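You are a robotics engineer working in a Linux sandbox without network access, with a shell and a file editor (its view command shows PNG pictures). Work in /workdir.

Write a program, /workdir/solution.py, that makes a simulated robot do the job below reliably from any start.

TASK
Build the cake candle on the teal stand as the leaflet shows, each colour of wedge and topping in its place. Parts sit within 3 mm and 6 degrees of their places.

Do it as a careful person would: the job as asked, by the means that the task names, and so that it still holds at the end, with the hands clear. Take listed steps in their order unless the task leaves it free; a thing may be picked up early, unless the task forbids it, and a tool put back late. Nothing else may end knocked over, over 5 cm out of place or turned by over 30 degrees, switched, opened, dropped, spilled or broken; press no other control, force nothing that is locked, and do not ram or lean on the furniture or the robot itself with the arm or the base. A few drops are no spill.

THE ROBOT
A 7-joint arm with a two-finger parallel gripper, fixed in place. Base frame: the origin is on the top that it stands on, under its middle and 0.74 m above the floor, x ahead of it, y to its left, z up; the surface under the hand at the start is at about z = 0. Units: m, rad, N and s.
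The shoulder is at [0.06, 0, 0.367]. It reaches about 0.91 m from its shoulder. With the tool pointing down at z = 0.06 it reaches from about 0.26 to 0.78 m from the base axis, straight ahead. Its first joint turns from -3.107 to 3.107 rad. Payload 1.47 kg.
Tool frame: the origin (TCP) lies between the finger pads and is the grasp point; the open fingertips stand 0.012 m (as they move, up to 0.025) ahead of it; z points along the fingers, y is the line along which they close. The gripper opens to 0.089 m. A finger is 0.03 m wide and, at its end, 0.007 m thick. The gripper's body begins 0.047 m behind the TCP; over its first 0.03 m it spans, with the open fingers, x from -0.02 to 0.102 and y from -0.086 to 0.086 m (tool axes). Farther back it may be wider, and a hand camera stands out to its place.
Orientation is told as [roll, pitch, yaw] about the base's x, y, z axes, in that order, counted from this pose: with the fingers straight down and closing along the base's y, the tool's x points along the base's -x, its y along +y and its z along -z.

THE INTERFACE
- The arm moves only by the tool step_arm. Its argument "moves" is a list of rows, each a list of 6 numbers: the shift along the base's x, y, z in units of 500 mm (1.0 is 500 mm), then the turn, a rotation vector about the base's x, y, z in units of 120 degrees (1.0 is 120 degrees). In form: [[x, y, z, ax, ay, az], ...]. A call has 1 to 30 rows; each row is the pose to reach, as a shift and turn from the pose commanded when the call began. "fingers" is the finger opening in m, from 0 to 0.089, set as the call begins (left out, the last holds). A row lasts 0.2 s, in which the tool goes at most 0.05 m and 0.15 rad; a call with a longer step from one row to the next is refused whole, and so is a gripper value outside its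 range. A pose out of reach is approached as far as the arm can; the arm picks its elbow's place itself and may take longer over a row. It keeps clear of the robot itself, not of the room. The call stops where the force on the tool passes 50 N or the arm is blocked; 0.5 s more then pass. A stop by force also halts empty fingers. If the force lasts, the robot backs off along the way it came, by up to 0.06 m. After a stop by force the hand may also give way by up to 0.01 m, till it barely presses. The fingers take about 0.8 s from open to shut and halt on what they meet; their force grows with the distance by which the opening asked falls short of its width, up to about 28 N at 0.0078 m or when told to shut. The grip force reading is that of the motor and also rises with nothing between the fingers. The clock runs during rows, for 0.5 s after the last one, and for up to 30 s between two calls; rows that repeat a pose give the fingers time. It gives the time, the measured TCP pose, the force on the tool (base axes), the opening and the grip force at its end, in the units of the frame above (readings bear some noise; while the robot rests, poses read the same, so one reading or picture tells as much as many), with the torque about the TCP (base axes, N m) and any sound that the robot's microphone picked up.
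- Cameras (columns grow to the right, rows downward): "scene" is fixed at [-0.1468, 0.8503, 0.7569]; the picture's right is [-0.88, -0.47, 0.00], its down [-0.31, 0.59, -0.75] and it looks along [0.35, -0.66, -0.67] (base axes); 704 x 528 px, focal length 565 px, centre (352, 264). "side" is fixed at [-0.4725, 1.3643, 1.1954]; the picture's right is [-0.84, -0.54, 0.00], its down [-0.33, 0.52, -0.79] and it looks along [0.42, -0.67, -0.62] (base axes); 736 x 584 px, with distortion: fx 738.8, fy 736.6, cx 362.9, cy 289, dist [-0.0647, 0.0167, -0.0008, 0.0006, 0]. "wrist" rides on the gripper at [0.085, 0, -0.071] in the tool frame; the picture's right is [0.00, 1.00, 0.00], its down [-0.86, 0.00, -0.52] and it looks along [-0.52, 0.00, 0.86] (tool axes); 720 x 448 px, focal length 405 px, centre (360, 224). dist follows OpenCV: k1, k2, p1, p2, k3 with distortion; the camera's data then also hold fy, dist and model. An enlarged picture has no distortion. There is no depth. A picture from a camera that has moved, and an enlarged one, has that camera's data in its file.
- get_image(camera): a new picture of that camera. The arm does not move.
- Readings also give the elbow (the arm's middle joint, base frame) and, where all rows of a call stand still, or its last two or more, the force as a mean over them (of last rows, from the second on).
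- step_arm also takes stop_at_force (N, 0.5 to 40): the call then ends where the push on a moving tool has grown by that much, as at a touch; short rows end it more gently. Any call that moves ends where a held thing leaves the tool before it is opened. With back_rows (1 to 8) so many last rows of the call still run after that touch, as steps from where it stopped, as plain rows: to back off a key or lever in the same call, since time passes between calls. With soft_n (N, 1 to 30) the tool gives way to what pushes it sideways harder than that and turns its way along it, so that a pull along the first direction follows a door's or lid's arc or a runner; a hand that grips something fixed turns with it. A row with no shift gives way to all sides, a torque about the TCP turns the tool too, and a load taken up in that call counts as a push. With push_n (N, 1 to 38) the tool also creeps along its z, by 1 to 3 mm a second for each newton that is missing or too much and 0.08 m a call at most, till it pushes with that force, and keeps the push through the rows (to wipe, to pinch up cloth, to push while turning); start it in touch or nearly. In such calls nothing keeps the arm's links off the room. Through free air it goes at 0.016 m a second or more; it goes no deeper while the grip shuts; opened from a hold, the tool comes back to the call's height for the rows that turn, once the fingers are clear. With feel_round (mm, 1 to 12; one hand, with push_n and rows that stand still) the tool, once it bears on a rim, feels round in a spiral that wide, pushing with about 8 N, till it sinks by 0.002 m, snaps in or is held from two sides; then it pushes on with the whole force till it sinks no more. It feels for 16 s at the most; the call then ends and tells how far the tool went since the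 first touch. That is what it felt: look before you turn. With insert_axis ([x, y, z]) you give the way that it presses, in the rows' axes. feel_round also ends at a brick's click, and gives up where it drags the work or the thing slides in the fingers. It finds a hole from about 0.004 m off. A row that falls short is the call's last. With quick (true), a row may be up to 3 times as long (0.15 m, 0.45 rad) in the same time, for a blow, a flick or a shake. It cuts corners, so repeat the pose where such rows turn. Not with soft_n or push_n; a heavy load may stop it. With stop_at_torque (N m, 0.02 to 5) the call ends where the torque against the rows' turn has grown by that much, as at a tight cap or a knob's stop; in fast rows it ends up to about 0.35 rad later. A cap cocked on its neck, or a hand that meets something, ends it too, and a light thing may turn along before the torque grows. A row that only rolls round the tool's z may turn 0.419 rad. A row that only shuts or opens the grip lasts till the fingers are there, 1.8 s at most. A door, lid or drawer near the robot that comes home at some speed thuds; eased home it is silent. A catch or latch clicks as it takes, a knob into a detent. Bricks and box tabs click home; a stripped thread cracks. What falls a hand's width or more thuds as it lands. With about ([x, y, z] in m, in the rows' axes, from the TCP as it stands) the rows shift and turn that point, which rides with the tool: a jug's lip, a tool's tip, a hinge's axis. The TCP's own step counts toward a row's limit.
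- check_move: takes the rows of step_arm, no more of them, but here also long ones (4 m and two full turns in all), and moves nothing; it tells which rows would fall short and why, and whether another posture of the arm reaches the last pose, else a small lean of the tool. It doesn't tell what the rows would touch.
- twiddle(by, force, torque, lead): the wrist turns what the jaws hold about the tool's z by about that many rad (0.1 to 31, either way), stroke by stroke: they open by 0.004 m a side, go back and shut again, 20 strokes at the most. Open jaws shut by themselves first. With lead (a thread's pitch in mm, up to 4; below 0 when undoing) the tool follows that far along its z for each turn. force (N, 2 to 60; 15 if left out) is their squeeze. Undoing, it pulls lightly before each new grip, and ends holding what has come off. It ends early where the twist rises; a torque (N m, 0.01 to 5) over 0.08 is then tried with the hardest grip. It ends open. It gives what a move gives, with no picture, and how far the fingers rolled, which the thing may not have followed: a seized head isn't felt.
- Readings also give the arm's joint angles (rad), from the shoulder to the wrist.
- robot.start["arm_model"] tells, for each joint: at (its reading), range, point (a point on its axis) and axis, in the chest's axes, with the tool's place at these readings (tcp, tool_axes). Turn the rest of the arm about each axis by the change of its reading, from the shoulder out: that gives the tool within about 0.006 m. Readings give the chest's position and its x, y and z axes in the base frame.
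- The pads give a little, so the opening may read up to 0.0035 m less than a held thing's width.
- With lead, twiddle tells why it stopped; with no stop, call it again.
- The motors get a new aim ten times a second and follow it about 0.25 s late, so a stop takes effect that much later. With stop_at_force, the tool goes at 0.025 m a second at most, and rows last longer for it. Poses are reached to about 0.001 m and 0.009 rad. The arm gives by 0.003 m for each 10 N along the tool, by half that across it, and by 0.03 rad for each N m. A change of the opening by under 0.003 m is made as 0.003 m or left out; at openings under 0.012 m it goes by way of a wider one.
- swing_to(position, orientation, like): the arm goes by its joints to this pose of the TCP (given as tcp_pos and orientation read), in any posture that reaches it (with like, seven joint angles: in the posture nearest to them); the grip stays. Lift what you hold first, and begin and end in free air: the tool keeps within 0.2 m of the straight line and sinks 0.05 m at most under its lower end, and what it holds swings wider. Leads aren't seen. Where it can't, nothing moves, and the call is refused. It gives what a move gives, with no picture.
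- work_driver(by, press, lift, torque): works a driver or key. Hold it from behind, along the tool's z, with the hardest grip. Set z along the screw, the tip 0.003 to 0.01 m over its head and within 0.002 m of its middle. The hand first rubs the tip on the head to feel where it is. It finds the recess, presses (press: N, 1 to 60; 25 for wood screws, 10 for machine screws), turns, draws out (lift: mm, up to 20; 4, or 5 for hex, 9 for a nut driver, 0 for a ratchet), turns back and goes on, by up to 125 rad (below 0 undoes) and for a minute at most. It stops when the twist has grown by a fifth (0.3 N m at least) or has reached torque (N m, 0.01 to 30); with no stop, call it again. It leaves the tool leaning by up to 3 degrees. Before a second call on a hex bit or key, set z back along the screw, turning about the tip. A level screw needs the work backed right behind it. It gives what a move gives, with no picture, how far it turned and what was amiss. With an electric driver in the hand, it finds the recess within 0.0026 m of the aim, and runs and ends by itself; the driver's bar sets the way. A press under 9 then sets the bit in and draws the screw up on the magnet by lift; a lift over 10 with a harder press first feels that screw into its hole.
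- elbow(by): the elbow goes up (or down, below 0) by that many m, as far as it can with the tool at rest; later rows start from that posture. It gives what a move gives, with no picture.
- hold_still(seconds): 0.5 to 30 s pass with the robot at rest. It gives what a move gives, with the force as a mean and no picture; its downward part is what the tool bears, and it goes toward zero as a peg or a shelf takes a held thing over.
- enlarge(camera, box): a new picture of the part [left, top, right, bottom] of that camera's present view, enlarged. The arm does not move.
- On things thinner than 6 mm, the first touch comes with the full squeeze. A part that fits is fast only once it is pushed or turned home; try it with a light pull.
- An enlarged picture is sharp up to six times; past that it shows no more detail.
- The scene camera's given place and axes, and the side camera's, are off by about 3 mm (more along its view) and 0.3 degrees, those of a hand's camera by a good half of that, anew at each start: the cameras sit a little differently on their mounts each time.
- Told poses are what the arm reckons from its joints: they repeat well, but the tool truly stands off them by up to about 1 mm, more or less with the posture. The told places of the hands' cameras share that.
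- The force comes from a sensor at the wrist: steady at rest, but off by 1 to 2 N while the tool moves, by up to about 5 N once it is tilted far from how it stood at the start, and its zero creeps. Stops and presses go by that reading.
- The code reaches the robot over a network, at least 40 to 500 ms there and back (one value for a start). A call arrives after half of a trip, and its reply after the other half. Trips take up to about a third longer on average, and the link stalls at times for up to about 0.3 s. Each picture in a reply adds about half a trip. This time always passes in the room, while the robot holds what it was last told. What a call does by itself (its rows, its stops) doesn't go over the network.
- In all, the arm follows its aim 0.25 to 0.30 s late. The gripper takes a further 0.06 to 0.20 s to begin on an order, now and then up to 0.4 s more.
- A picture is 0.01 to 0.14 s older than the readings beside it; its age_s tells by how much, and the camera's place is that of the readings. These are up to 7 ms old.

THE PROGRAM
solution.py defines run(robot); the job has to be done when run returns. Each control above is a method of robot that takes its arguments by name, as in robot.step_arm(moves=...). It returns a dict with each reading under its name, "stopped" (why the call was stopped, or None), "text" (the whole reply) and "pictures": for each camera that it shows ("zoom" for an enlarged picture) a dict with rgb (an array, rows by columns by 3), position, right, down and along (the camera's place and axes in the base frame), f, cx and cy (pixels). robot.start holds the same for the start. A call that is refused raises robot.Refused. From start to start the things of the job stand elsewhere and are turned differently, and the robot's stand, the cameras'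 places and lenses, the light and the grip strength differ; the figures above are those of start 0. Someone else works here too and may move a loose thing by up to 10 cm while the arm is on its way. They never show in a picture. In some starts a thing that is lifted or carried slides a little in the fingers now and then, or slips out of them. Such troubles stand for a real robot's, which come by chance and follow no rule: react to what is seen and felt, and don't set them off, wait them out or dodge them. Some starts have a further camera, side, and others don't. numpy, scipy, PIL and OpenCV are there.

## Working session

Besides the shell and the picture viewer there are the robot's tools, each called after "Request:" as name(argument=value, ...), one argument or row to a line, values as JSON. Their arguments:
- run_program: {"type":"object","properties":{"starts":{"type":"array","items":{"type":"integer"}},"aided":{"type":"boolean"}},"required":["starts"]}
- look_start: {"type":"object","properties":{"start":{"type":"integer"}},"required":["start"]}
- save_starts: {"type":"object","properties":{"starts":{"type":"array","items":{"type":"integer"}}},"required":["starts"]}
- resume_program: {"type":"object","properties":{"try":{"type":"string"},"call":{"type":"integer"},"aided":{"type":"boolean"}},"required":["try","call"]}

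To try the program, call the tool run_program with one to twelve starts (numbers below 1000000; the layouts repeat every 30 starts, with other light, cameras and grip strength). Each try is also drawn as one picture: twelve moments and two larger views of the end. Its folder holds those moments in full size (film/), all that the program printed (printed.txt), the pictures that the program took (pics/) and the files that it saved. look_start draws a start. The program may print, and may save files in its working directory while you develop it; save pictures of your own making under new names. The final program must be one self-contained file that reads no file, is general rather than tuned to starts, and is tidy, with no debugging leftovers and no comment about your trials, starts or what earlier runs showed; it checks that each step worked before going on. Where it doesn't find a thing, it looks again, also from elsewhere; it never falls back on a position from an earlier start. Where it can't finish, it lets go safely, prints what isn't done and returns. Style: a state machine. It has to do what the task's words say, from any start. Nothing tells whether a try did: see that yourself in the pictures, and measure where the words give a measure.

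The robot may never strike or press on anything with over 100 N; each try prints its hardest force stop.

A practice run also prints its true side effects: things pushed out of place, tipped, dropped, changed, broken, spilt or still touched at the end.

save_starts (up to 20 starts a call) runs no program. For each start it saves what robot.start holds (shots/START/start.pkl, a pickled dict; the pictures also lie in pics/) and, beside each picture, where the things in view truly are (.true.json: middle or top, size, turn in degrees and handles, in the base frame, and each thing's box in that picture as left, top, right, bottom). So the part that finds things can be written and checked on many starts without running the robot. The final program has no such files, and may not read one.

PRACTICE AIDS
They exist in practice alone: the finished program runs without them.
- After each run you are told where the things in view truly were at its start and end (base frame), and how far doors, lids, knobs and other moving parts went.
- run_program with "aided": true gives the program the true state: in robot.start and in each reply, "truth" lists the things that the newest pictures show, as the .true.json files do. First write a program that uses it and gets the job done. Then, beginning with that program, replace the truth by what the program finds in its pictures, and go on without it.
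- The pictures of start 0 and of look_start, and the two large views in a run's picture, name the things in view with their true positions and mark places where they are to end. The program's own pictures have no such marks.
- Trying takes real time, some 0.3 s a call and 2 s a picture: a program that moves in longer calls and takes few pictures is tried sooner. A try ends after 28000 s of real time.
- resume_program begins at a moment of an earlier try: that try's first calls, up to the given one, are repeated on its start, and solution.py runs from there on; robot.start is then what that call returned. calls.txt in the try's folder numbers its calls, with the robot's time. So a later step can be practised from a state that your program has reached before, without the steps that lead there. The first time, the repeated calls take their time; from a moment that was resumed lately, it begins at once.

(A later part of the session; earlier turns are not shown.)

```bash
cd /workdir && cat src/m7_job.py
```

```text
# ---------------------------------------------------------------- the state machine

class State(enum.Enum):
    SURVEY = enum.auto()     # find the stand, the leaflet and the parts
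    ALIGN = enum.auto()      # measure the rack, and where the stand is and how it is turned
    CHOOSE = enum.auto()     # pick the next part and plan its transfer
    INSPECT = enum.auto()    # look at it from another side to tell how it lies
    SEARCH = enum.auto()     # look for a part that is missing
    APPROACH = enum.auto()   # go over the part and look at it again
    GRIP = enum.auto()       # take it and lift it
    CARRY = enum.auto()      # bring it over its goal, measure both
    DIVERT = enum.auto()     # find another goal for a part that can't be set down at its own
    SET_DOWN = enum.auto()   # lower it till it touches
    RELEASE = enum.auto()    # let go and rise
    CHECK = enum.auto()      # see where it has ended
    REVIEW = enum.auto()     # look over the finished cake
    RETIRE = enum.auto()     # take the hand away and report
    DONE = enum.auto()


MOST_CHOICES = 300
MOST_TRIES = 12
MOST_LOOKS = 4
MOST_SEARCHES = 36
VIEWS_PER_SWEEP = 7
MOST_ALIGNMENTS = 8
LOOKING_HEIGHT = 0.38
TOUCH = 4.0
EASY_TRANSFER = 11.0
# How far above its goal a part may touch and still go home when it is let go, and the
# shifts that are tried in turn where it touches higher.
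SEATING = {"wedge": 1.8 * MM, "candle": 2.5 * MM, "topping": 5.5 * MM, "flower": 4.5 * MM}
RETRIES = [np.zeros(3)] + [(1.3 + 0.2 * k) * MM * heading(2.4 * k) for k in range(6)]


class Job:
    """Each state is the method of its name, which returns the next state."""

    def __init__(self, robot):
        self.robot = robot
        self.arm = Arm(robot)
        self.scene = Scene()
        self.mount = np.eye(4)
        self.shunned = []       # tool poses that the arm failed to reach
        self.bumps = np.zeros((0, 3))       # where the hand has met something unseen
        self.first_reach = np.vstack([place(self.arm.tool, places.reshape(-1, 3))
                                      for places, _ in hand_balls([FULLY_OPEN])])
        self.choices = self.searches = self.sweeps = self.alignments = 0
        self.slot = None        # the slot that the present transfer fills, if it fills one
        self.part = None
        self.transfer = None
        self.held = None        # the part's frame in the tool's, while it is held
        self.origin = None      # the goal that puts it back where it was taken
        self.landings = self.diversions = 0
        self.aligned = self.reviewed = False

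    def run(self):
        state = State.SURVEY
        while state is not State.DONE:
            D("--", state.name)  #D
            state = getattr(self, state.name.lower())()

    # -- moving and looking

    def obstacles(self, *without, slack=0.0):
        scene = self.scene
        return Obstacles(self.arm.kinematics, scene.things(*without),
                         np.vstack([scene.clutter.foreign(scene.things()), self.bumps]),
                         scene.bounds(self.first_reach), 0 if scene.leaflet else 0.28,
                         self.shunned, slack)

    def travel(self, goal, replans=3):
        """Go round the obstacles to a tool pose; tells whether the tool got there."""
        arm, carrying = self.arm, self.held is not None
        joints, good = arm.kinematics.solve(goal[None])
        load = place(self.held, self.part.kind.cloud[::6]) if carrying else None
        route = good[0] and self.obstacles(self.part if carrying else None).route(
            arm.joints, joints[0], arm.opening, load)
        if not route:
            D("no route", good)  #D
            return False
        stops = [*arm.kinematics.forward(np.array(route))[0][:-1], goal]
        for stop, posture in zip(stops, route):
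            before, joints = arm.aim, arm.joints
            if not arm.swing(stop, posture):
                if arm.bumped:
                    ahead = shifted(arm.tool, 0.02 * unit((stop - before)[:3, 3]))
                    self.bumps = np.vstack([self.bumps, place(ahead, BODY_BALLS[0][0] * MM),
                                            ahead[:3, 3]])
                    arm.swing(before, joints)
                return False
            if stop is not goal and np.abs(arm.joints - posture).max() > 0.3:
                D("replan", arm.joints, posture)  #D
                return replans > 0 and self.travel(goal, replans - 1)
        return True

    def look(self):
        picture = self.robot.get_image(camera="wrist")["pictures"]["wrist"]
        return View(picture, self.mount, self.arm.tool, self.arm.opening)

    def look_from(self, tools, costs):
        """A view from the cheapest of the tool poses that the arm can get to, or None."""
        obstacles = self.obstacles()
        joints, good = self.arm.kinematics.solve(tools)
        room = np.minimum(obstacles.hand_room(tools, self.arm.opening), obstacles.arm_room(joints))
        usable = np.flatnonzero(good & (room > 12 * MM) & np.isfinite(costs))
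        for k in usable[np.argsort((costs + effort(joints, self.arm.joints))[usable])][:8]:
            if self.travel(tools[k]):
                return self.look()
        return None

    def look_over(self, centre, directions, distance):
        """A view of as much as may be of the table that has been seen least round a centre."""
        scene = self.scene
        wanted = np.exp(-(norm(scene.cells - centre) / 0.55) ** 4) * 0.3 ** scene.sightings
        if scene.leaflet:
            ahead = place(np.linalg.inv(scene.leaflet.frame), scene.cells)[:, 1]
            wanted *= ahead < WALL_BEHIND_LEAFLET
        wanted *= ~screened(centre + 5 * EZ, scene.fixtures(), scene.cells) + 0.0
        targets = np.unique(np.round(scene.cells[np.argsort(-wanted)[:300]] / 0.12), axis=0) * 0.12
        tools = camera_tools(targets, directions, distance, 8)
        tools = tools[norm((tools[:, :3, 3] - centre)[:, :2]) < 0.55]
        gains = coverage(tools, scene.cells, scene.fixtures()) @ wanted
        return self.look_from(tools, 6 - 6 * gains / max(gains.max(), 1e-9))

    def look_at(self, thing, distance, lean, avoid=()):
        """A view of a thing from about so far aslant, and not from the given places."""
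        directions = [EZ] + [direction for slant in (15, 30, 42, 54)
                             for direction in leaning(slant * DEG, circle(12))]
        tools = camera_tools([thing.middle], directions, distance)
        rays = unit((tools @ CAMERA)[:, :3, 3] - thing.middle)
        costs = ((np.arccos(np.minimum(rays[:, 2], 1)) - lean) / (20 * DEG)) ** 2
        if not thing.upright:
            costs += 4 * (rays @ thing.frame[:3, 2]) ** 2
        for eye in avoid:
            costs += 3 * np.maximum(rays @ unit(eye - thing.middle), 0) ** 3
        shown = coverage(tools, place(thing.frame, thing.kind.corners[::3]),
                         self.scene.things(thing, *self.scene.seated()))
        return self.look_from(tools, costs + 6 * (1 - shown.mean(1)))

    def holding(self):
        return not self.arm.emptied and abs(self.arm.opening - self.transfer.width) < 4.5 * MM

    def hover(self):
        """The tool's pose over the part that it is to take."""
        return shifted(self.part.frame @ self.transfer.grasp, self.transfer.way)

    def landing(self):
        """The tool's pose that puts the held part at its goal."""
        return self.transfer.goal.frame @ np.linalg.inv(self.held)

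    def room(self, tool, way, opening, slack=0.0):
        """How much room there is for the hand to come down a way to a pose and go back."""
        return self.obstacles(self.part, slack=slack).visit(
            tool[None], way[None], np.array([[self.transfer.width], [opening]]))[0][0]

    def plan(self, slot):
        """Plan the part's next transfer: to the slot if that is easy, else to where it stands
        straighter or has more room.  For a part that has defied several plans, the margins
        round the other things shrink."""
        scene, part = self.scene, self.part
        planner = functools.partial(plan_transfer, self.obstacles(part), part,
                                    present=self.arm.joints)
        direct = staged = None
        if not part.kind.tumbled(part.frame):
            direct = planner(scene.slot_goals(slot))
        if not direct or direct.cost > EASY_TRANSFER:
            staged = planner(scene.righting_goals(part))
        if not direct and not staged and part is not slot.part:
            slack = max(part.tries // 3 - 1, 0) * 2 * MM
            staged = plan_transfer(self.obstacles(part, slack=slack), part,
                                   scene.table_goals(part, part.kind.settled(part.frame[:3, :3])),
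                                   self.arm.joints, rough=True)
        self.slot, self.transfer = (None, staged) if staged else (slot, direct)
        D("plan", part, scene.slots.index(slot), direct, staged)  #D

    def lose_part(self):
        """The part has left the fingers."""
        print("The", self.part.kind.name, "slipped out of the fingers.")
        D("SLIP", self.part)  #D
        self.part.frame = shifted(self.arm.tool, -self.arm.tool[2, 3] * EZ) @ self.held
        self.part.fallen, self.held = True, None
        self.scene.forget(self.part)
        return State.SEARCH

    # -- the states

    def survey(self):
        scene, arm = self.scene, self.arm
        arm.slide(shifted(arm.aim, max(LOOKING_HEIGHT - arm.aim[2, 3], 0) * EZ))
        start, views, gauges = arm.aim[:3, 3] * (1, 1, 0), [self.look()], []
        scene.map_table(views[0])
        while len(views) < (7 if scene.leaflet else 16):
            view = self.look_over(scene.stand.middle if scene.stand else start,
                                  [EZ] + leaning(20 * DEG, circle(6)), 0.52)
            if not view:
                break
            views.append(view)
            if not gauges:
                for opening in (0.048, 0.02):
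                    arm.fingers(opening)
                    gauges.append(self.look())
                arm.fingers(FULLY_OPEN)
            self.mount = calibrate(views + gauges)
            scene.find_fixtures(views)
            scene.map_table(view)
            D("survey", view.eye, scene.stand, scene.leaflet)  #D
        if not scene.leaflet:
            print("The stand and the leaflet were not found.")
            return State.RETIRE
        scene.discover(views)
        scene.carve(views)
        return State.ALIGN

    def align(self):
        scene = self.scene
        self.alignments += 1
        view = scene.rack and self.look_at(scene.rack, 0.36, 0)
        if view:
            scene.rack = find_rack([view], scene.things(scene.rack)) or scene.rack
            scene.observe(view)
            D("rack", scene.rack)  #D
        eyes = []
        for distance in (0.3, 0.42, 0.5) if self.alignments <= MOST_ALIGNMENTS else ():
            view = self.look_at(scene.stand, distance, 25 * DEG * bool(scene.seated()), eyes)
            if view and scene.refind_stand(view):
                scene.observe(view)
                self.aligned = True
                return State.CHOOSE
            eyes += [view.eye] if view else []
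        print("The stand could not be measured.")
        return State.RETIRE

    def choose(self):
        scene = self.scene
        self.choices += 1
        if not self.aligned:
            return State.ALIGN
        scene.settle()
        slots = [s for s in scene.slots if not s.done and (s.tries < MOST_TRIES or not s.part)]
        if not slots or self.choices > MOST_CHOICES:
            return State.RETIRE if self.reviewed else State.REVIEW
        step = min(slot.step for slot in slots)
        pairs = [(slot, part) for slot in slots if slot.step == step
                 for part in ([slot.part] if slot.part else scene.loose(slot.kind))]
        if not pairs:
            return State.SEARCH
        slot, part = min(pairs, key=lambda pair: (
            pair[1].tries // 3 - 2 * scene.on_cake(pair[1]), pair[1].upright))
        self.part = part
        if not part.sure and part.looks < MOST_LOOKS:
            return State.INSPECT
        self.plan(slot)
        (slot if slot.part else part).tries += 1 if self.transfer else 3
        doubtful = not self.transfer and part.looks >= MOST_LOOKS and not part.close_views()
        if doubtful or part.tries > MOST_TRIES:
            scene.forget(part)
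            return State.SEARCH
        return State.APPROACH if self.transfer else State.INSPECT

    def inspect(self):
        part = self.part
        part.looks += 1
        self.arm.fingers(FULLY_OPEN)
        view = self.look_at(part, 0.18, (35 if part.upright else 50) * DEG,
                            [view.eye for view in part.close_views() or part.views[:1]])
        if view:
            self.scene.relocate(part, view)
            self.scene.observe(view)
        return State.CHOOSE

    def search(self):
        scene = self.scene
        self.searches += 1
        if self.searches > MOST_SEARCHES:
            return State.RETIRE
        self.arm.fingers(FULLY_OPEN)
        lost = next((part for part in scene.missing if part.looks < 3 and not scene.is_decoy(part)),
                    None)
        if lost:
            view = self.look_at(lost, 0.3, 20 * DEG * lost.looks, [v.eye for v in lost.views])
            lost.looks += 1
            lost.views += [view] if view else []
        else:
            if self.sweeps % VIEWS_PER_SWEEP == 0:
                scene.sightings[:] = 0
            if self.sweeps == 2 * VIEWS_PER_SWEEP:
                scene.mistakes.clear()
            slant = (20, 40)[self.sweeps // VIEWS_PER_SWEEP % 2] * DEG
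            self.sweeps += 1
            view = self.look_over(scene.stand.middle, [EZ] + leaning(slant, circle(6)), 0.4)
        if view:
            scene.observe(view)
        return State.CHOOSE

    def approach(self):
        scene, part, transfer = self.scene, self.part, self.transfer
        self.arm.fingers(transfer.opening)
        if not self.travel(self.hover()):
            self.shunned.append(part.frame @ transfer.grasp)
            return State.CHOOSE
        view = self.look()
        scene.relocate(part, view)
        scene.observe(view)
        if part not in scene.parts or not part.sure and part.looks < MOST_LOOKS:
            return State.CHOOSE
        near = (norm((self.hover() - self.arm.aim)[:3, 3]) < 10 * MM
                and angle_between(self.hover(), self.arm.aim) < 12 * DEG)
        room = self.room(part.frame @ transfer.grasp, transfer.way, transfer.opening,
                         transfer.slack)
        D("near", near, "room", room / MM)  #D
        return State.GRIP if near and room > -0.2 * MM else State.CHOOSE

    def grip(self):
        arm, part, transfer = self.arm, self.part, self.transfer
        tool = part.frame @ transfer.grasp
        arm.slide(self.hover())
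        part.views, part.looks = [], 0
        short = arm.lower(tool, transfer.way, TOUCH + 1)
        if short > 2 * MM:
            D("TOUCHED", short / MM)  #D
            self.shunned.append(tool)
            arm.slide(shifted(arm.aim, transfer.way))
            return State.CHOOSE
        arm.fingers(0)
        if arm.emptied:     # a part that turns between the closing fingers reads as lost
            arm.fingers(0)
        D("grip", arm.opening / MM, transfer.width / MM, (arm.tool - tool)[:3, 3] / MM)  #D
        if transfer.goal.base is self.scene.robot and arm.opening > 0.65 * transfer.width:
            transfer.width = min(arm.opening, transfer.width)
        if not self.holding():
            arm.fingers(max(transfer.opening, arm.opening + RELEASE_GAP))
            arm.slide(shifted(arm.aim, transfer.way))
            return State.CHOOSE
        self.scene.unseat(part)
        self.held = np.linalg.inv(arm.tool) @ part.frame
        self.held[1, 3] = np.linalg.inv(transfer.grasp)[1, 3]
        self.origin = Goal(self.scene.robot, part.frame, transfer.goal.hover, 12)
        self.landings = self.diversions = self.searches = self.sweeps = 0
        self.reviewed = part.fallen = False
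        arm.slide(shifted(arm.aim, transfer.way))
        return State.CARRY

    def carry(self):
        scene, part, goal = self.scene, self.part, self.transfer.goal
        arrived = self.holding() and self.travel(shifted(self.landing(), goal.hover * EZ))
        if not self.holding():
            return self.lose_part()
        if not arrived:
            self.shunned.append(self.landing())
            return State.DIVERT
        view = self.look()
        part.frame = view.tool @ self.held
        before = np.linalg.inv(view.tool) @ part.frame  #D
        quality = fit_held(part, view)
        D("held", round(quality, 2), part, (np.linalg.inv(view.tool) @ part.frame - before)[:3, 3] / MM, angle_between(view.tool @ before, part.frame) / DEG)  #D
        if quality > 0.3:
            self.held = np.linalg.inv(view.tool) @ part.frame
        scene.observe(view, part)
        if not scene.fit_base(goal.base, view):
            self.slot, self.aligned = None, False
            return State.DIVERT
        room = self.room(self.landing(), goal.hover * EZ, self.transfer.width + RELEASE_GAP)
        D("room", room / MM)  #D
        return State.SET_DOWN if room > -1.5 * MM or self.diversions > 2 else State.DIVERT

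    def divert(self):
        scene, part, transfer = self.scene, self.part, self.transfer
        self.diversions += 1
        self.landings = 0
        part.frame = self.arm.tool @ self.held
        goals = scene.table_goals(part, part.kind.settled(part.frame[:3, :3]), 6) + [self.origin]
        if self.slot and self.diversions < 2:
            goals += scene.slot_goals(self.slot)
        goal = self.diversions < 6 and best_goal(
            self.obstacles(part), np.linalg.inv(self.held), transfer.width, goals)
        D("divert", goal and goal.frame[:3, 3])  #D
        if not goal or goal.base is scene.robot:
            self.slot = None
        if goal:
            transfer.goal = goal
            return State.CARRY
        print("There is no way to a place for the", part.kind.name, "- it is put straight down.")
        below = shifted(part.frame, -part.level * EZ)
        transfer.goal = Goal(scene.robot, below, transfer.goal.hover)
        self.arm.lower(self.landing(), EZ, TOUCH, 2 * MM)
        return State.RELEASE

    def set_down(self):
        arm, goal = self.arm, self.transfer.goal
        landing = shifted(self.landing(), RETRIES[self.landings])
        above = shifted(landing, goal.hover * EZ)
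        arm.slide(above)
        short = np.inf
        if self.holding():
            short = arm.lower(landing, EZ, TOUCH, 0 if goal.drop else 1.5 * MM)
        D("short", short / MM, (arm.tool - landing)[:3, 3] / MM)  #D
        if not self.holding():
            return self.lose_part()
        self.landings += 1
        leeway = 15 * MM if goal.base is self.scene.robot else SEATING[self.part.kind.family]
        if short + goal.drop < leeway + (self.landings > 3) * 1.5 * MM:
            return State.RELEASE
        arm.slide(above, 0.05)
        if self.landings < (len(RETRIES) if goal.base is not self.scene.robot else 2):
            return State.CARRY
        self.shunned.append(landing)
        self.diversions += 1
        return State.DIVERT

    def release(self):
        arm, part, goal = self.arm, self.part, self.transfer.goal
        part.frame = goal.base.frame @ goal.seat
        self.held = None
        if self.slot:
            self.slot.fills += 1
        arm.fingers(self.transfer.width + RELEASE_GAP)
        arm.slide(shifted(arm.aim, goal.hover * EZ), 0.06)
        return State.CHECK

    def check(self):
        scene, part = self.scene, self.part
        if self.slot:
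            view = self.look_at(part, 0.21, (30 if part.kind.waist else 15) * DEG,
                                [scene.stand.middle + 0.11 * EZ])
        else:
            view = self.look()
        if not view:
            return State.CHOOSE
        if self.slot:
            self.aligned = scene.review(view)
        scene.relocate(part, view)
        scene.settle()
        scene.observe(view)
        return State.CHOOSE

    def review(self):
        eyes = []
        for _ in range(2):
            view = self.look_at(self.scene.stand, 0.26, 25 * DEG, eyes)
            if view:
                self.aligned &= self.scene.review(view)
                eyes.append(view.eye)
        self.reviewed = True
        return State.CHOOSE

    def retire(self):
        if self.scene.stand:
            self.look_at(self.scene.stand, 0.35, 0)
        for slot in self.scene.slots:
            if not slot.done:
                print(f"Not done: a {slot.kind.name} of step {slot.step} is not in its place.")
        if all(slot.done for slot in self.scene.slots):
            print("The cake is built.")
        return State.DONE


def run(robot):
    Job(robot).run()
```

```bash
cd /workdir && cat src/m1_shapes.py
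```

```text
"""Build the wax cake candle on its stand.

The program is a state machine (class Job).  It finds the parts with the wrist
camera by fitting their shapes to the pictures, plans each transfer against a
model of the hand, the arm and the table, and looks at every part again before
it is gripped, before it is set down and after it is let go.
Lengths are metres, angles radians, poses 4 x 4 matrices in the base frame.
"""
import enum
import functools
import itertools
from dataclasses import dataclass, field

import cv2
import numpy as np
from scipy import ndimage
from scipy.linalg import block_diag
from scipy.spatial import ConvexHull, KDTree
from scipy.spatial.transform import Rotation

MM = 0.001
DEG = np.pi / 180
EX, EY, EZ = np.eye(3)


# ---------------------------------------------------------------- geometry

def turn(vector):
    """Rotation matrices from rotation vectors."""
    return Rotation.from_rotvec(vector).as_matrix()


def turn_vector(matrix):
    return Rotation.from_matrix(matrix).as_rotvec()


def pose(position=(0, 0, 0), rotation=None):
    result = np.eye(4)
    result[:3, 3] = position
    if rotation is not None:
        result[:3, :3] = rotation
    return result


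def flat_pose(x, y, z, yaw):
    return pose((x, y, z), turn(yaw * EZ))


def shifted(poses, shift):
    result = np.array(poses)
    result[..., :3, 3] += shift
    return result


def twist(frame, centre, motion):
    """A frame after a shift and a turn about a centre, six numbers in all."""
    rotation = turn(motion[3:])
    return pose(centre + motion[:3] - rotation @ centre, rotation) @ frame


def place(poses, points):
    """Points given in the frame of one or many poses, in the outer frame."""
    points = np.asarray(points, float)
    if points.ndim == 1:
        return poses[..., :3, :3] @ points + poses[..., :3, 3]
    return points @ np.swapaxes(poses[..., :3, :3], -1, -2) + poses[..., None, :3, 3]


def norm(vectors):
    return np.linalg.norm(vectors, axis=-1)


def unit(vectors):
    return vectors / np.maximum(norm(vectors), 1e-12)[..., None]


def heading(angle):
    return np.array([np.cos(angle), np.sin(angle), 0.0])


def bearing(vector):
    return np.arctan2(vector[..., 1], vector[..., 0])


def wrap(angle, period=2 * np.pi):
    return (angle + period / 2) % period - period / 2


def yaw_of(frame):
    return bearing(frame[..., :3, 0])


def tilt_of(frame):
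    return np.arccos(np.clip(frame[..., 2, 2], -1, 1))


def angle_between(first, second):
    """How far two frames are turned from each other."""
    return norm(turn_vector(first[:3, :3].T @ second[:3, :3]))


def swivel(start, end):
    """The smallest rotation that takes one direction to another."""
    axis = np.cross(start, end)
    return turn(unit(axis) * np.arctan2(norm(axis), start @ end))


def tipped(rotation, tilt):
    """A rotation after the shortest turn that brings its z to a tilt."""
    return turn((tilt - tilt_of(rotation)) * unit(np.cross(EZ, rotation[:, 2]))) @ rotation


def box(xs, ys, zs):
    """Corners of a box given in millimetres."""
    return np.array(list(itertools.product(xs, ys, zs)), float) * MM


def prism(outline, low, high):
    """Corners of an upright prism given in millimetres."""
    return np.array([(x, y, z) for z in (low, high) for x, y in outline]) * MM


def lathe(profile, sides=20, centre=(0, 0)):
    """Corners of a turned shape from (height, radius) pairs in millimetres."""
    return np.array([(centre[0] + r * np.cos(a), centre[1] + r * np.sin(a), z)
                     for z, r in profile for a in circle(sides)]) * MM


def bands(outline, heights):
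    """Points on level lines round an upright prism given in millimetres, each with the
    direction of its line and that of its face."""
    rows = []
    for start, end in itertools.pairwise(np.array([*outline, outline[0]])):
        along, count = unit(np.r_[end - start, 0]), max(int(norm(end - start) / 3), 1)
        facing = np.cross(along, EZ) * np.sign(np.cross(along, EZ)[:2] @ start)
        rows += [(np.r_[start + (end - start) * (k + 0.5) / count, z] * MM, along, facing)
                 for k in range(count) for z in heights]
    return np.array(rows)


def patches(outline, heights):
    """Small patches that tile an upright prism given in millimetres, cut at some heights:
    their middles, and their outward normals, as long as their shares of the area."""
    outline, rows = np.array(outline), []
    for start, end in zip(outline, np.roll(outline, -1, 0)):
        count = int(norm(end - start) / 7) + 1
        facing = np.cross(np.r_[end - start, 0], EZ) / count
        facing *= np.sign(facing[:2] @ start)
        rows += [(np.r_[start + (end - start) * (k + 0.5) / count, (low + high) / 2],
                  facing * (high - low))
                 for k in range(count) for low, high in itertools.pairwise(heights)]
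    cells = square(36, 6)
    rows += [(cell + height * EZ, way * 36 * EZ) for height, way in ((0, -1), (heights[-1], 1))
             for cell in cells[outside(footprint(outline), cells) < 0]]
    middles, normals = np.swapaxes(rows, 0, 1)
    return middles * MM, normals / norm(normals).sum()


def chunks(count, size):
    return [slice(start, start + size) for start in range(0, count, size)]


def grid(*axes):
    """All points whose coordinates come from the given lists."""
    return np.stack(np.meshgrid(*axes, indexing="ij"), -1).reshape(-1, len(axes))


def span(reach, step):
    count = round(reach / step)
    return np.arange(-count, count + 1) * step


def square(reach, step):
    return grid(span(reach, step), span(reach, step), [0])


def circle(count):
    return np.arange(count) * 2 * np.pi / count


def footprint(points):
    """The sides of the smallest convex patch of table under the points."""
    return ConvexHull(points[:, :2]).equations


def outside(sides, points):
    """How far points lie outside the sides of a footprint."""
    return (points[..., :2] @ sides[:, :2].T + sides[:, 2]).max(-1)


def skin(corners, step):
    """Points about a step apart on the surface of a convex piece."""
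    points = []
    for a, b, c in corners[ConvexHull(corners).simplices]:
        count = int(max(norm(a - b), norm(b - c), norm(c - a)) / step * 1.5) + 2
        shares = grid(*[np.linspace(0, 1, count)] * 2)
        points.append(a + shares[shares.sum(1) < 1.001] @ [b - a, c - a])
    points = np.vstack([corners] + points)
    return points[np.unique(np.round(points / step), axis=0, return_index=True)[1]]


# ---------------------------------------------------------------- the kit

@dataclass(eq=False)
class Kind:
    """A sort of thing.  Its frame has z up its axis and the origin at its foot."""
    name: str
    family: str
    colour: str
    solids: list        # convex pieces that make up its bulk
    painted: list       # convex pieces, or flat faces, that show its colour
    holes: tuple = ()   # flat circles that show dark
    lines: np.ndarray = None    # bands that show on its sides
    facets: tuple = None        # patches that tile a block
    rests: tuple = ()   # rotation vectors of the ways it can lie on a table
    turns: int = 1      # how many times a turn about its axis repeats it; 0 if round
    count: int = 1
    grain: float = 2 * MM
    deck: float = None  # the height at which other things can lie on it
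    sockets: tuple = ()     # the mouths of its holes for pegs
    waist: tuple = None     # a topping's height and width where it is widest

    def corners(self):
        return np.vstack(self.solids)

    def middle(self):
        return (self.solids[0].min(0) + self.solids[0].max(0)) / 2

    def radius(self):
        return norm(self.corners - self.middle).max()

    def walls(self):
        return [np.unique(ConvexHull(s).equations.round(6), axis=0) for s in self.solids]

    def cloud(self):
        return np.vstack([skin(solid, self.grain) for solid in self.solids])

    def tumbled(self, frame):
        """Whether it is a block whose top is no longer what shows best."""
        return self.facets is not None and tilt_of(frame) > 20 * DEG

    def coat(self, frame):
        """The pieces that show its colour in a frame."""
        return self.solids[:1] if self.tumbled(frame) else self.painted

    def fall(self, rotation):
        """How far it is from standing; a wedge on its flank has to be turned twice."""
        return tilt_of(rotation) + (self.family == "wedge") * abs(rotation[2, 1])

    def laid(self, rotation):
        """A rotation after the shortest turns that stand it up and lay it in each of its rests."""
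        rests = [np.zeros(3), *self.rests]
        if self.family == "wedge":
            return [swivel(rotation @ turn(rest)[2], EZ) @ rotation for rest in rests]
        return [tipped(rotation, norm(rest)) for rest in rests]

    def settled(self, rotation):
        """The nearest rotation in which it rests on a level."""
        return min(self.laid(rotation), key=lambda laid: angle_between(laid, rotation))

    def resting(self, spot, rotation, height=0.0):
        """The frame in which it is turned so and lies with its middle over a spot."""
        origin = np.r_[spot[:2], 0] - rotation @ self.middle
        origin[2] = height - (self.corners @ rotation[2]).min()
        return pose(origin, rotation)

    def nested(self, socket, rotation):
        """The frame in which a topping so turned has its peg, or else its belly, in a hole."""
        rise = -(self.solids[0] @ rotation[2]).min()
        if tilt_of(rotation) < 55 * DEG:
            along = -(rise + SOCKET_CHAMFER) / rotation[2, 2]
        else:
            along, rise = self.waist[0] * MM, rise - SOCKET_CHAMFER
        return pose(socket + np.r_[-along * rotation[:2, 2], rise], rotation)

    def twin(self, frame, like):
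        """Of the frames in which it looks as it does in one, the nearest to another."""
        rest = frame[:3, :3].T @ like[:3, :3]
        spin = np.arctan2(rest[1, 0] - rest[0, 1], rest[0, 0] + rest[1, 1])
        if self.turns:
            spin -= wrap(spin, 2 * np.pi / self.turns)
        return frame @ flat_pose(0, 0, 0, spin)


@dataclass(eq=False)
class Thing:
    kind: Kind
    frame: np.ndarray

    @property
    def middle(self):
        return place(self.frame, self.kind.middle)

    @property
    def upright(self):
        return tilt_of(self.frame) < 25 * DEG

    @property
    def level(self):
        return place(self.frame, self.kind.corners)[:, 2].min()

    @property
    def deck(self):
        """The level at which things can lie on it, if they can."""
        return self.frame[2, 3] + self.kind.deck if self.kind.deck and self.upright else None

    @property
    def sockets(self):
        return [place(self.frame, socket) for socket in self.kind.sockets] if self.upright else []

    def differs(self, other):
        """Whether another thing is tilted otherwise or lies at another height."""
        rolled = self.kind.family == "wedge" and self.frame[2, :3] @ other.frame[2, :3] < 0.9
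        return (rolled or self.frame[:3, 2] @ other.frame[:3, 2] < 0.9
                or abs(self.middle[2] - other.middle[2]) > 5 * MM)

    def covers(self, points, margin):
        """Whether points lie over or under its bulk."""
        return outside(footprint(place(self.frame, self.kind.solids[0])), points) < margin

    def holds(self, points):
        """Whether each point lies inside the thing."""
        local = place(np.linalg.inv(self.frame), points)
        return np.any([(local @ walls[:, :3].T + walls[:, 3]).max(-1) < 0
                       for walls in self.kind.walls], 0)


def screened(eye, things, points):
    """Whether any of the things stands between an eye and each point."""
    hidden = np.zeros(len(points), bool)
    for thing in things:
        inverse = np.linalg.inv(thing.frame)
        start, ends = place(inverse, eye), place(inverse, points)
        near = norm(np.cross(unit(ends - start), thing.kind.middle - start)) < thing.kind.radius
        for walls in thing.kind.walls if near.any() else ():
            outside = walls[:, :3] @ start + walls[:, 3] - 0.7 * MM
            rate = (ends[near] - start) @ walls[:, :3].T + 1e-12
            enter = np.where(rate < 0, -outside / rate, 0).max(1)
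            leave = np.where(rate > 0, -outside / rate, 1).min(1)
            hidden[near] |= enter < np.minimum(leave, 1 - 2 * MM / norm(ends[near] - start))
    return hidden


WEDGE_RADIUS = 46.4 * MM
WEDGE_OUTLINE = [(-23.8, -9.5), (-23.8, 9.5), (-22.0, 11.3)] + [
    (71 * np.cos(a) - 46.8, 71 * np.sin(a)) for a in np.linspace(27.6, -27.6, 9) * DEG
] + [(-22.0, -11.3)]
WEDGE_STRIPES = (10.8, 15.8, 25.8, 29.3)
WEDGE_HOLE = np.array([6.0, 0, 40]) * MM
WEDGE_RESTS = (-90 * DEG * heading(30 * DEG), 90 * DEG * heading(-30 * DEG),
               90 * DEG * EY, -90 * DEG * EY, 169.5 * DEG * EY)
SOCKET_CHAMFER = 1.6 * MM
PEG_LENGTH = 8.9 * MM
PEG = lathe([(0, 2.5), (1, 3.4), (9.5, 3.4)], 12)
STRAWBERRY = lathe([(8.9, 7.5), (11, 10), (15, 11.3), (19, 11.3), (24.2, 10.4), (28.7, 8.3),
                    (32.2, 5.8), (34.4, 3), (35, 1)])
BLUEBERRY = lathe([(8.8, 5), (9.8, 7), (12, 8.8), (15, 9.9), (17.8, 10.2), (20.6, 9.9),
                   (23.6, 8.6), (26.4, 6), (27.4, 3.5)])
SWIRL = lathe([(8.8, 9.2), (12.6, 11.6), (19.6, 10.5), (24.6, 7.5), (29, 3.9), (33, 1)], 16)
CANDLE_SEAT = 68.3 * MM
PETALS = [lathe([(0, 7.5), (11.8, 7.5), (13, 6.3)], 14, 10 * heading(a)[:2]) for a in circle(6)]


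def tilts(*degrees):
    return tuple(d * DEG * EY for d in degrees)


def wedge_kind(colour):
    return Kind(colour + " wedge", "wedge", colour,
                [prism(WEDGE_OUTLINE, 0, 40), lathe([(40, 1.2), (47, 1.2)], 6, (-14.5, 0))],
                [prism(0.985 * np.array(WEDGE_OUTLINE), 39.6, 39.6)],
                [lathe([(38.4, 4.2)], 16, (6, 0))],
                bands(WEDGE_OUTLINE, (0, *WEDGE_STRIPES)),
                patches(WEDGE_OUTLINE, sorted([0, 5.4, 20.8, 34.6, 40, *WEDGE_STRIPES])),
                WEDGE_RESTS, count=2, deck=WEDGE_HOLE[2], sockets=[WEDGE_HOLE])


def topping_kind(name, colour, body, waist, rests):
    return Kind(name, "topping", colour, [body, PEG], [body, PEG], rests=rests, turns=0, count=2,
                waist=waist)


KINDS = {kind.name: kind for kind in (
    wedge_kind("pink"), wedge_kind("brown"), wedge_kind("yellow"),
    Kind("candle", "candle", "white",
         [lathe([(0, 21), (68.3, 21)], 28), lathe([(68.3, 1.3), (90, 1.3)], 6)],
         [lathe([(68.3, 19.6)], 36)], (), bands([20.3 * heading(a)[:2] for a in circle(120)], (0,)),
         patches([21 * heading(a)[:2] for a in circle(20)], np.linspace(0, 68.3, 13)),
         tilts(90), turns=0, deck=CANDLE_SEAT),
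    topping_kind("strawberry", "red", STRAWBERRY, (18, 22.9), tilts(122)),
    topping_kind("blueberry", "blue", BLUEBERRY, (17.8, 20), tilts(82, 127)),
    topping_kind("cream swirl", "white", SWIRL, (15.5, 23.4), tilts(53, 93, 128)),
    Kind("flower", "flower", "purple", [np.vstack(PETALS)],
         PETALS + [lathe([(0, 12), (13, 12)], 6)], [lathe([(11.4, 2.5)], 12)],
         rests=(90 * DEG * EX,), turns=6),
)}

STAND_FLOOR = 30 * MM
STAND = Kind("stand", "stand", "teal",
             [lathe([(25, 80), (36, 80)], 60), lathe([(0, 50), (25, 50)])],
             [lathe([(26, 77), (29, 80), (34, 80), (36, 78)], 72)], turns=0, grain=3 * MM,
             deck=STAND_FLOOR)
RACK_HOLES = np.array([(x, 0, 18) for x in range(-125, 126, 50)]) * MM
RACK_BAR = box((-150, 150), (-20, 20), (0, 18))
RACK = Kind("rack", "rack", "rack", [RACK_BAR], [RACK_BAR[1::2]],
            [lathe([(-1.6, 4.2)], 16) + hole for hole in RACK_HOLES], turns=2, grain=3 * MM,
            deck=RACK_HOLES[0, 2], sockets=RACK_HOLES)
LEAFLET_FACE = np.array([(x, y, z) for x in (-210, 210) for y, z in ((0, 5), (141, 265))]) * MM
LEAFLET = Kind("leaflet", "leaflet", "white",
               [np.vstack([LEAFLET_FACE, box((-210, 210), (0, 193), (0,))])], [LEAFLET_FACE],
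               grain=5 * MM)
WALL_BEHIND_LEAFLET = 0.19
ROBOT = Kind("robot", "robot", "black",
             [box((-140, 140), (-130, 213), (70, 100)), lathe([(0, 90), (70, 90)], 20, (60, 0)),
              lathe([(100, 68), (440, 68)], 16, (60, 0)),
              lathe([(100, 35), (900, 35)], 10, (-100, 170))], [], grain=6 * MM, deck=0.1)
```

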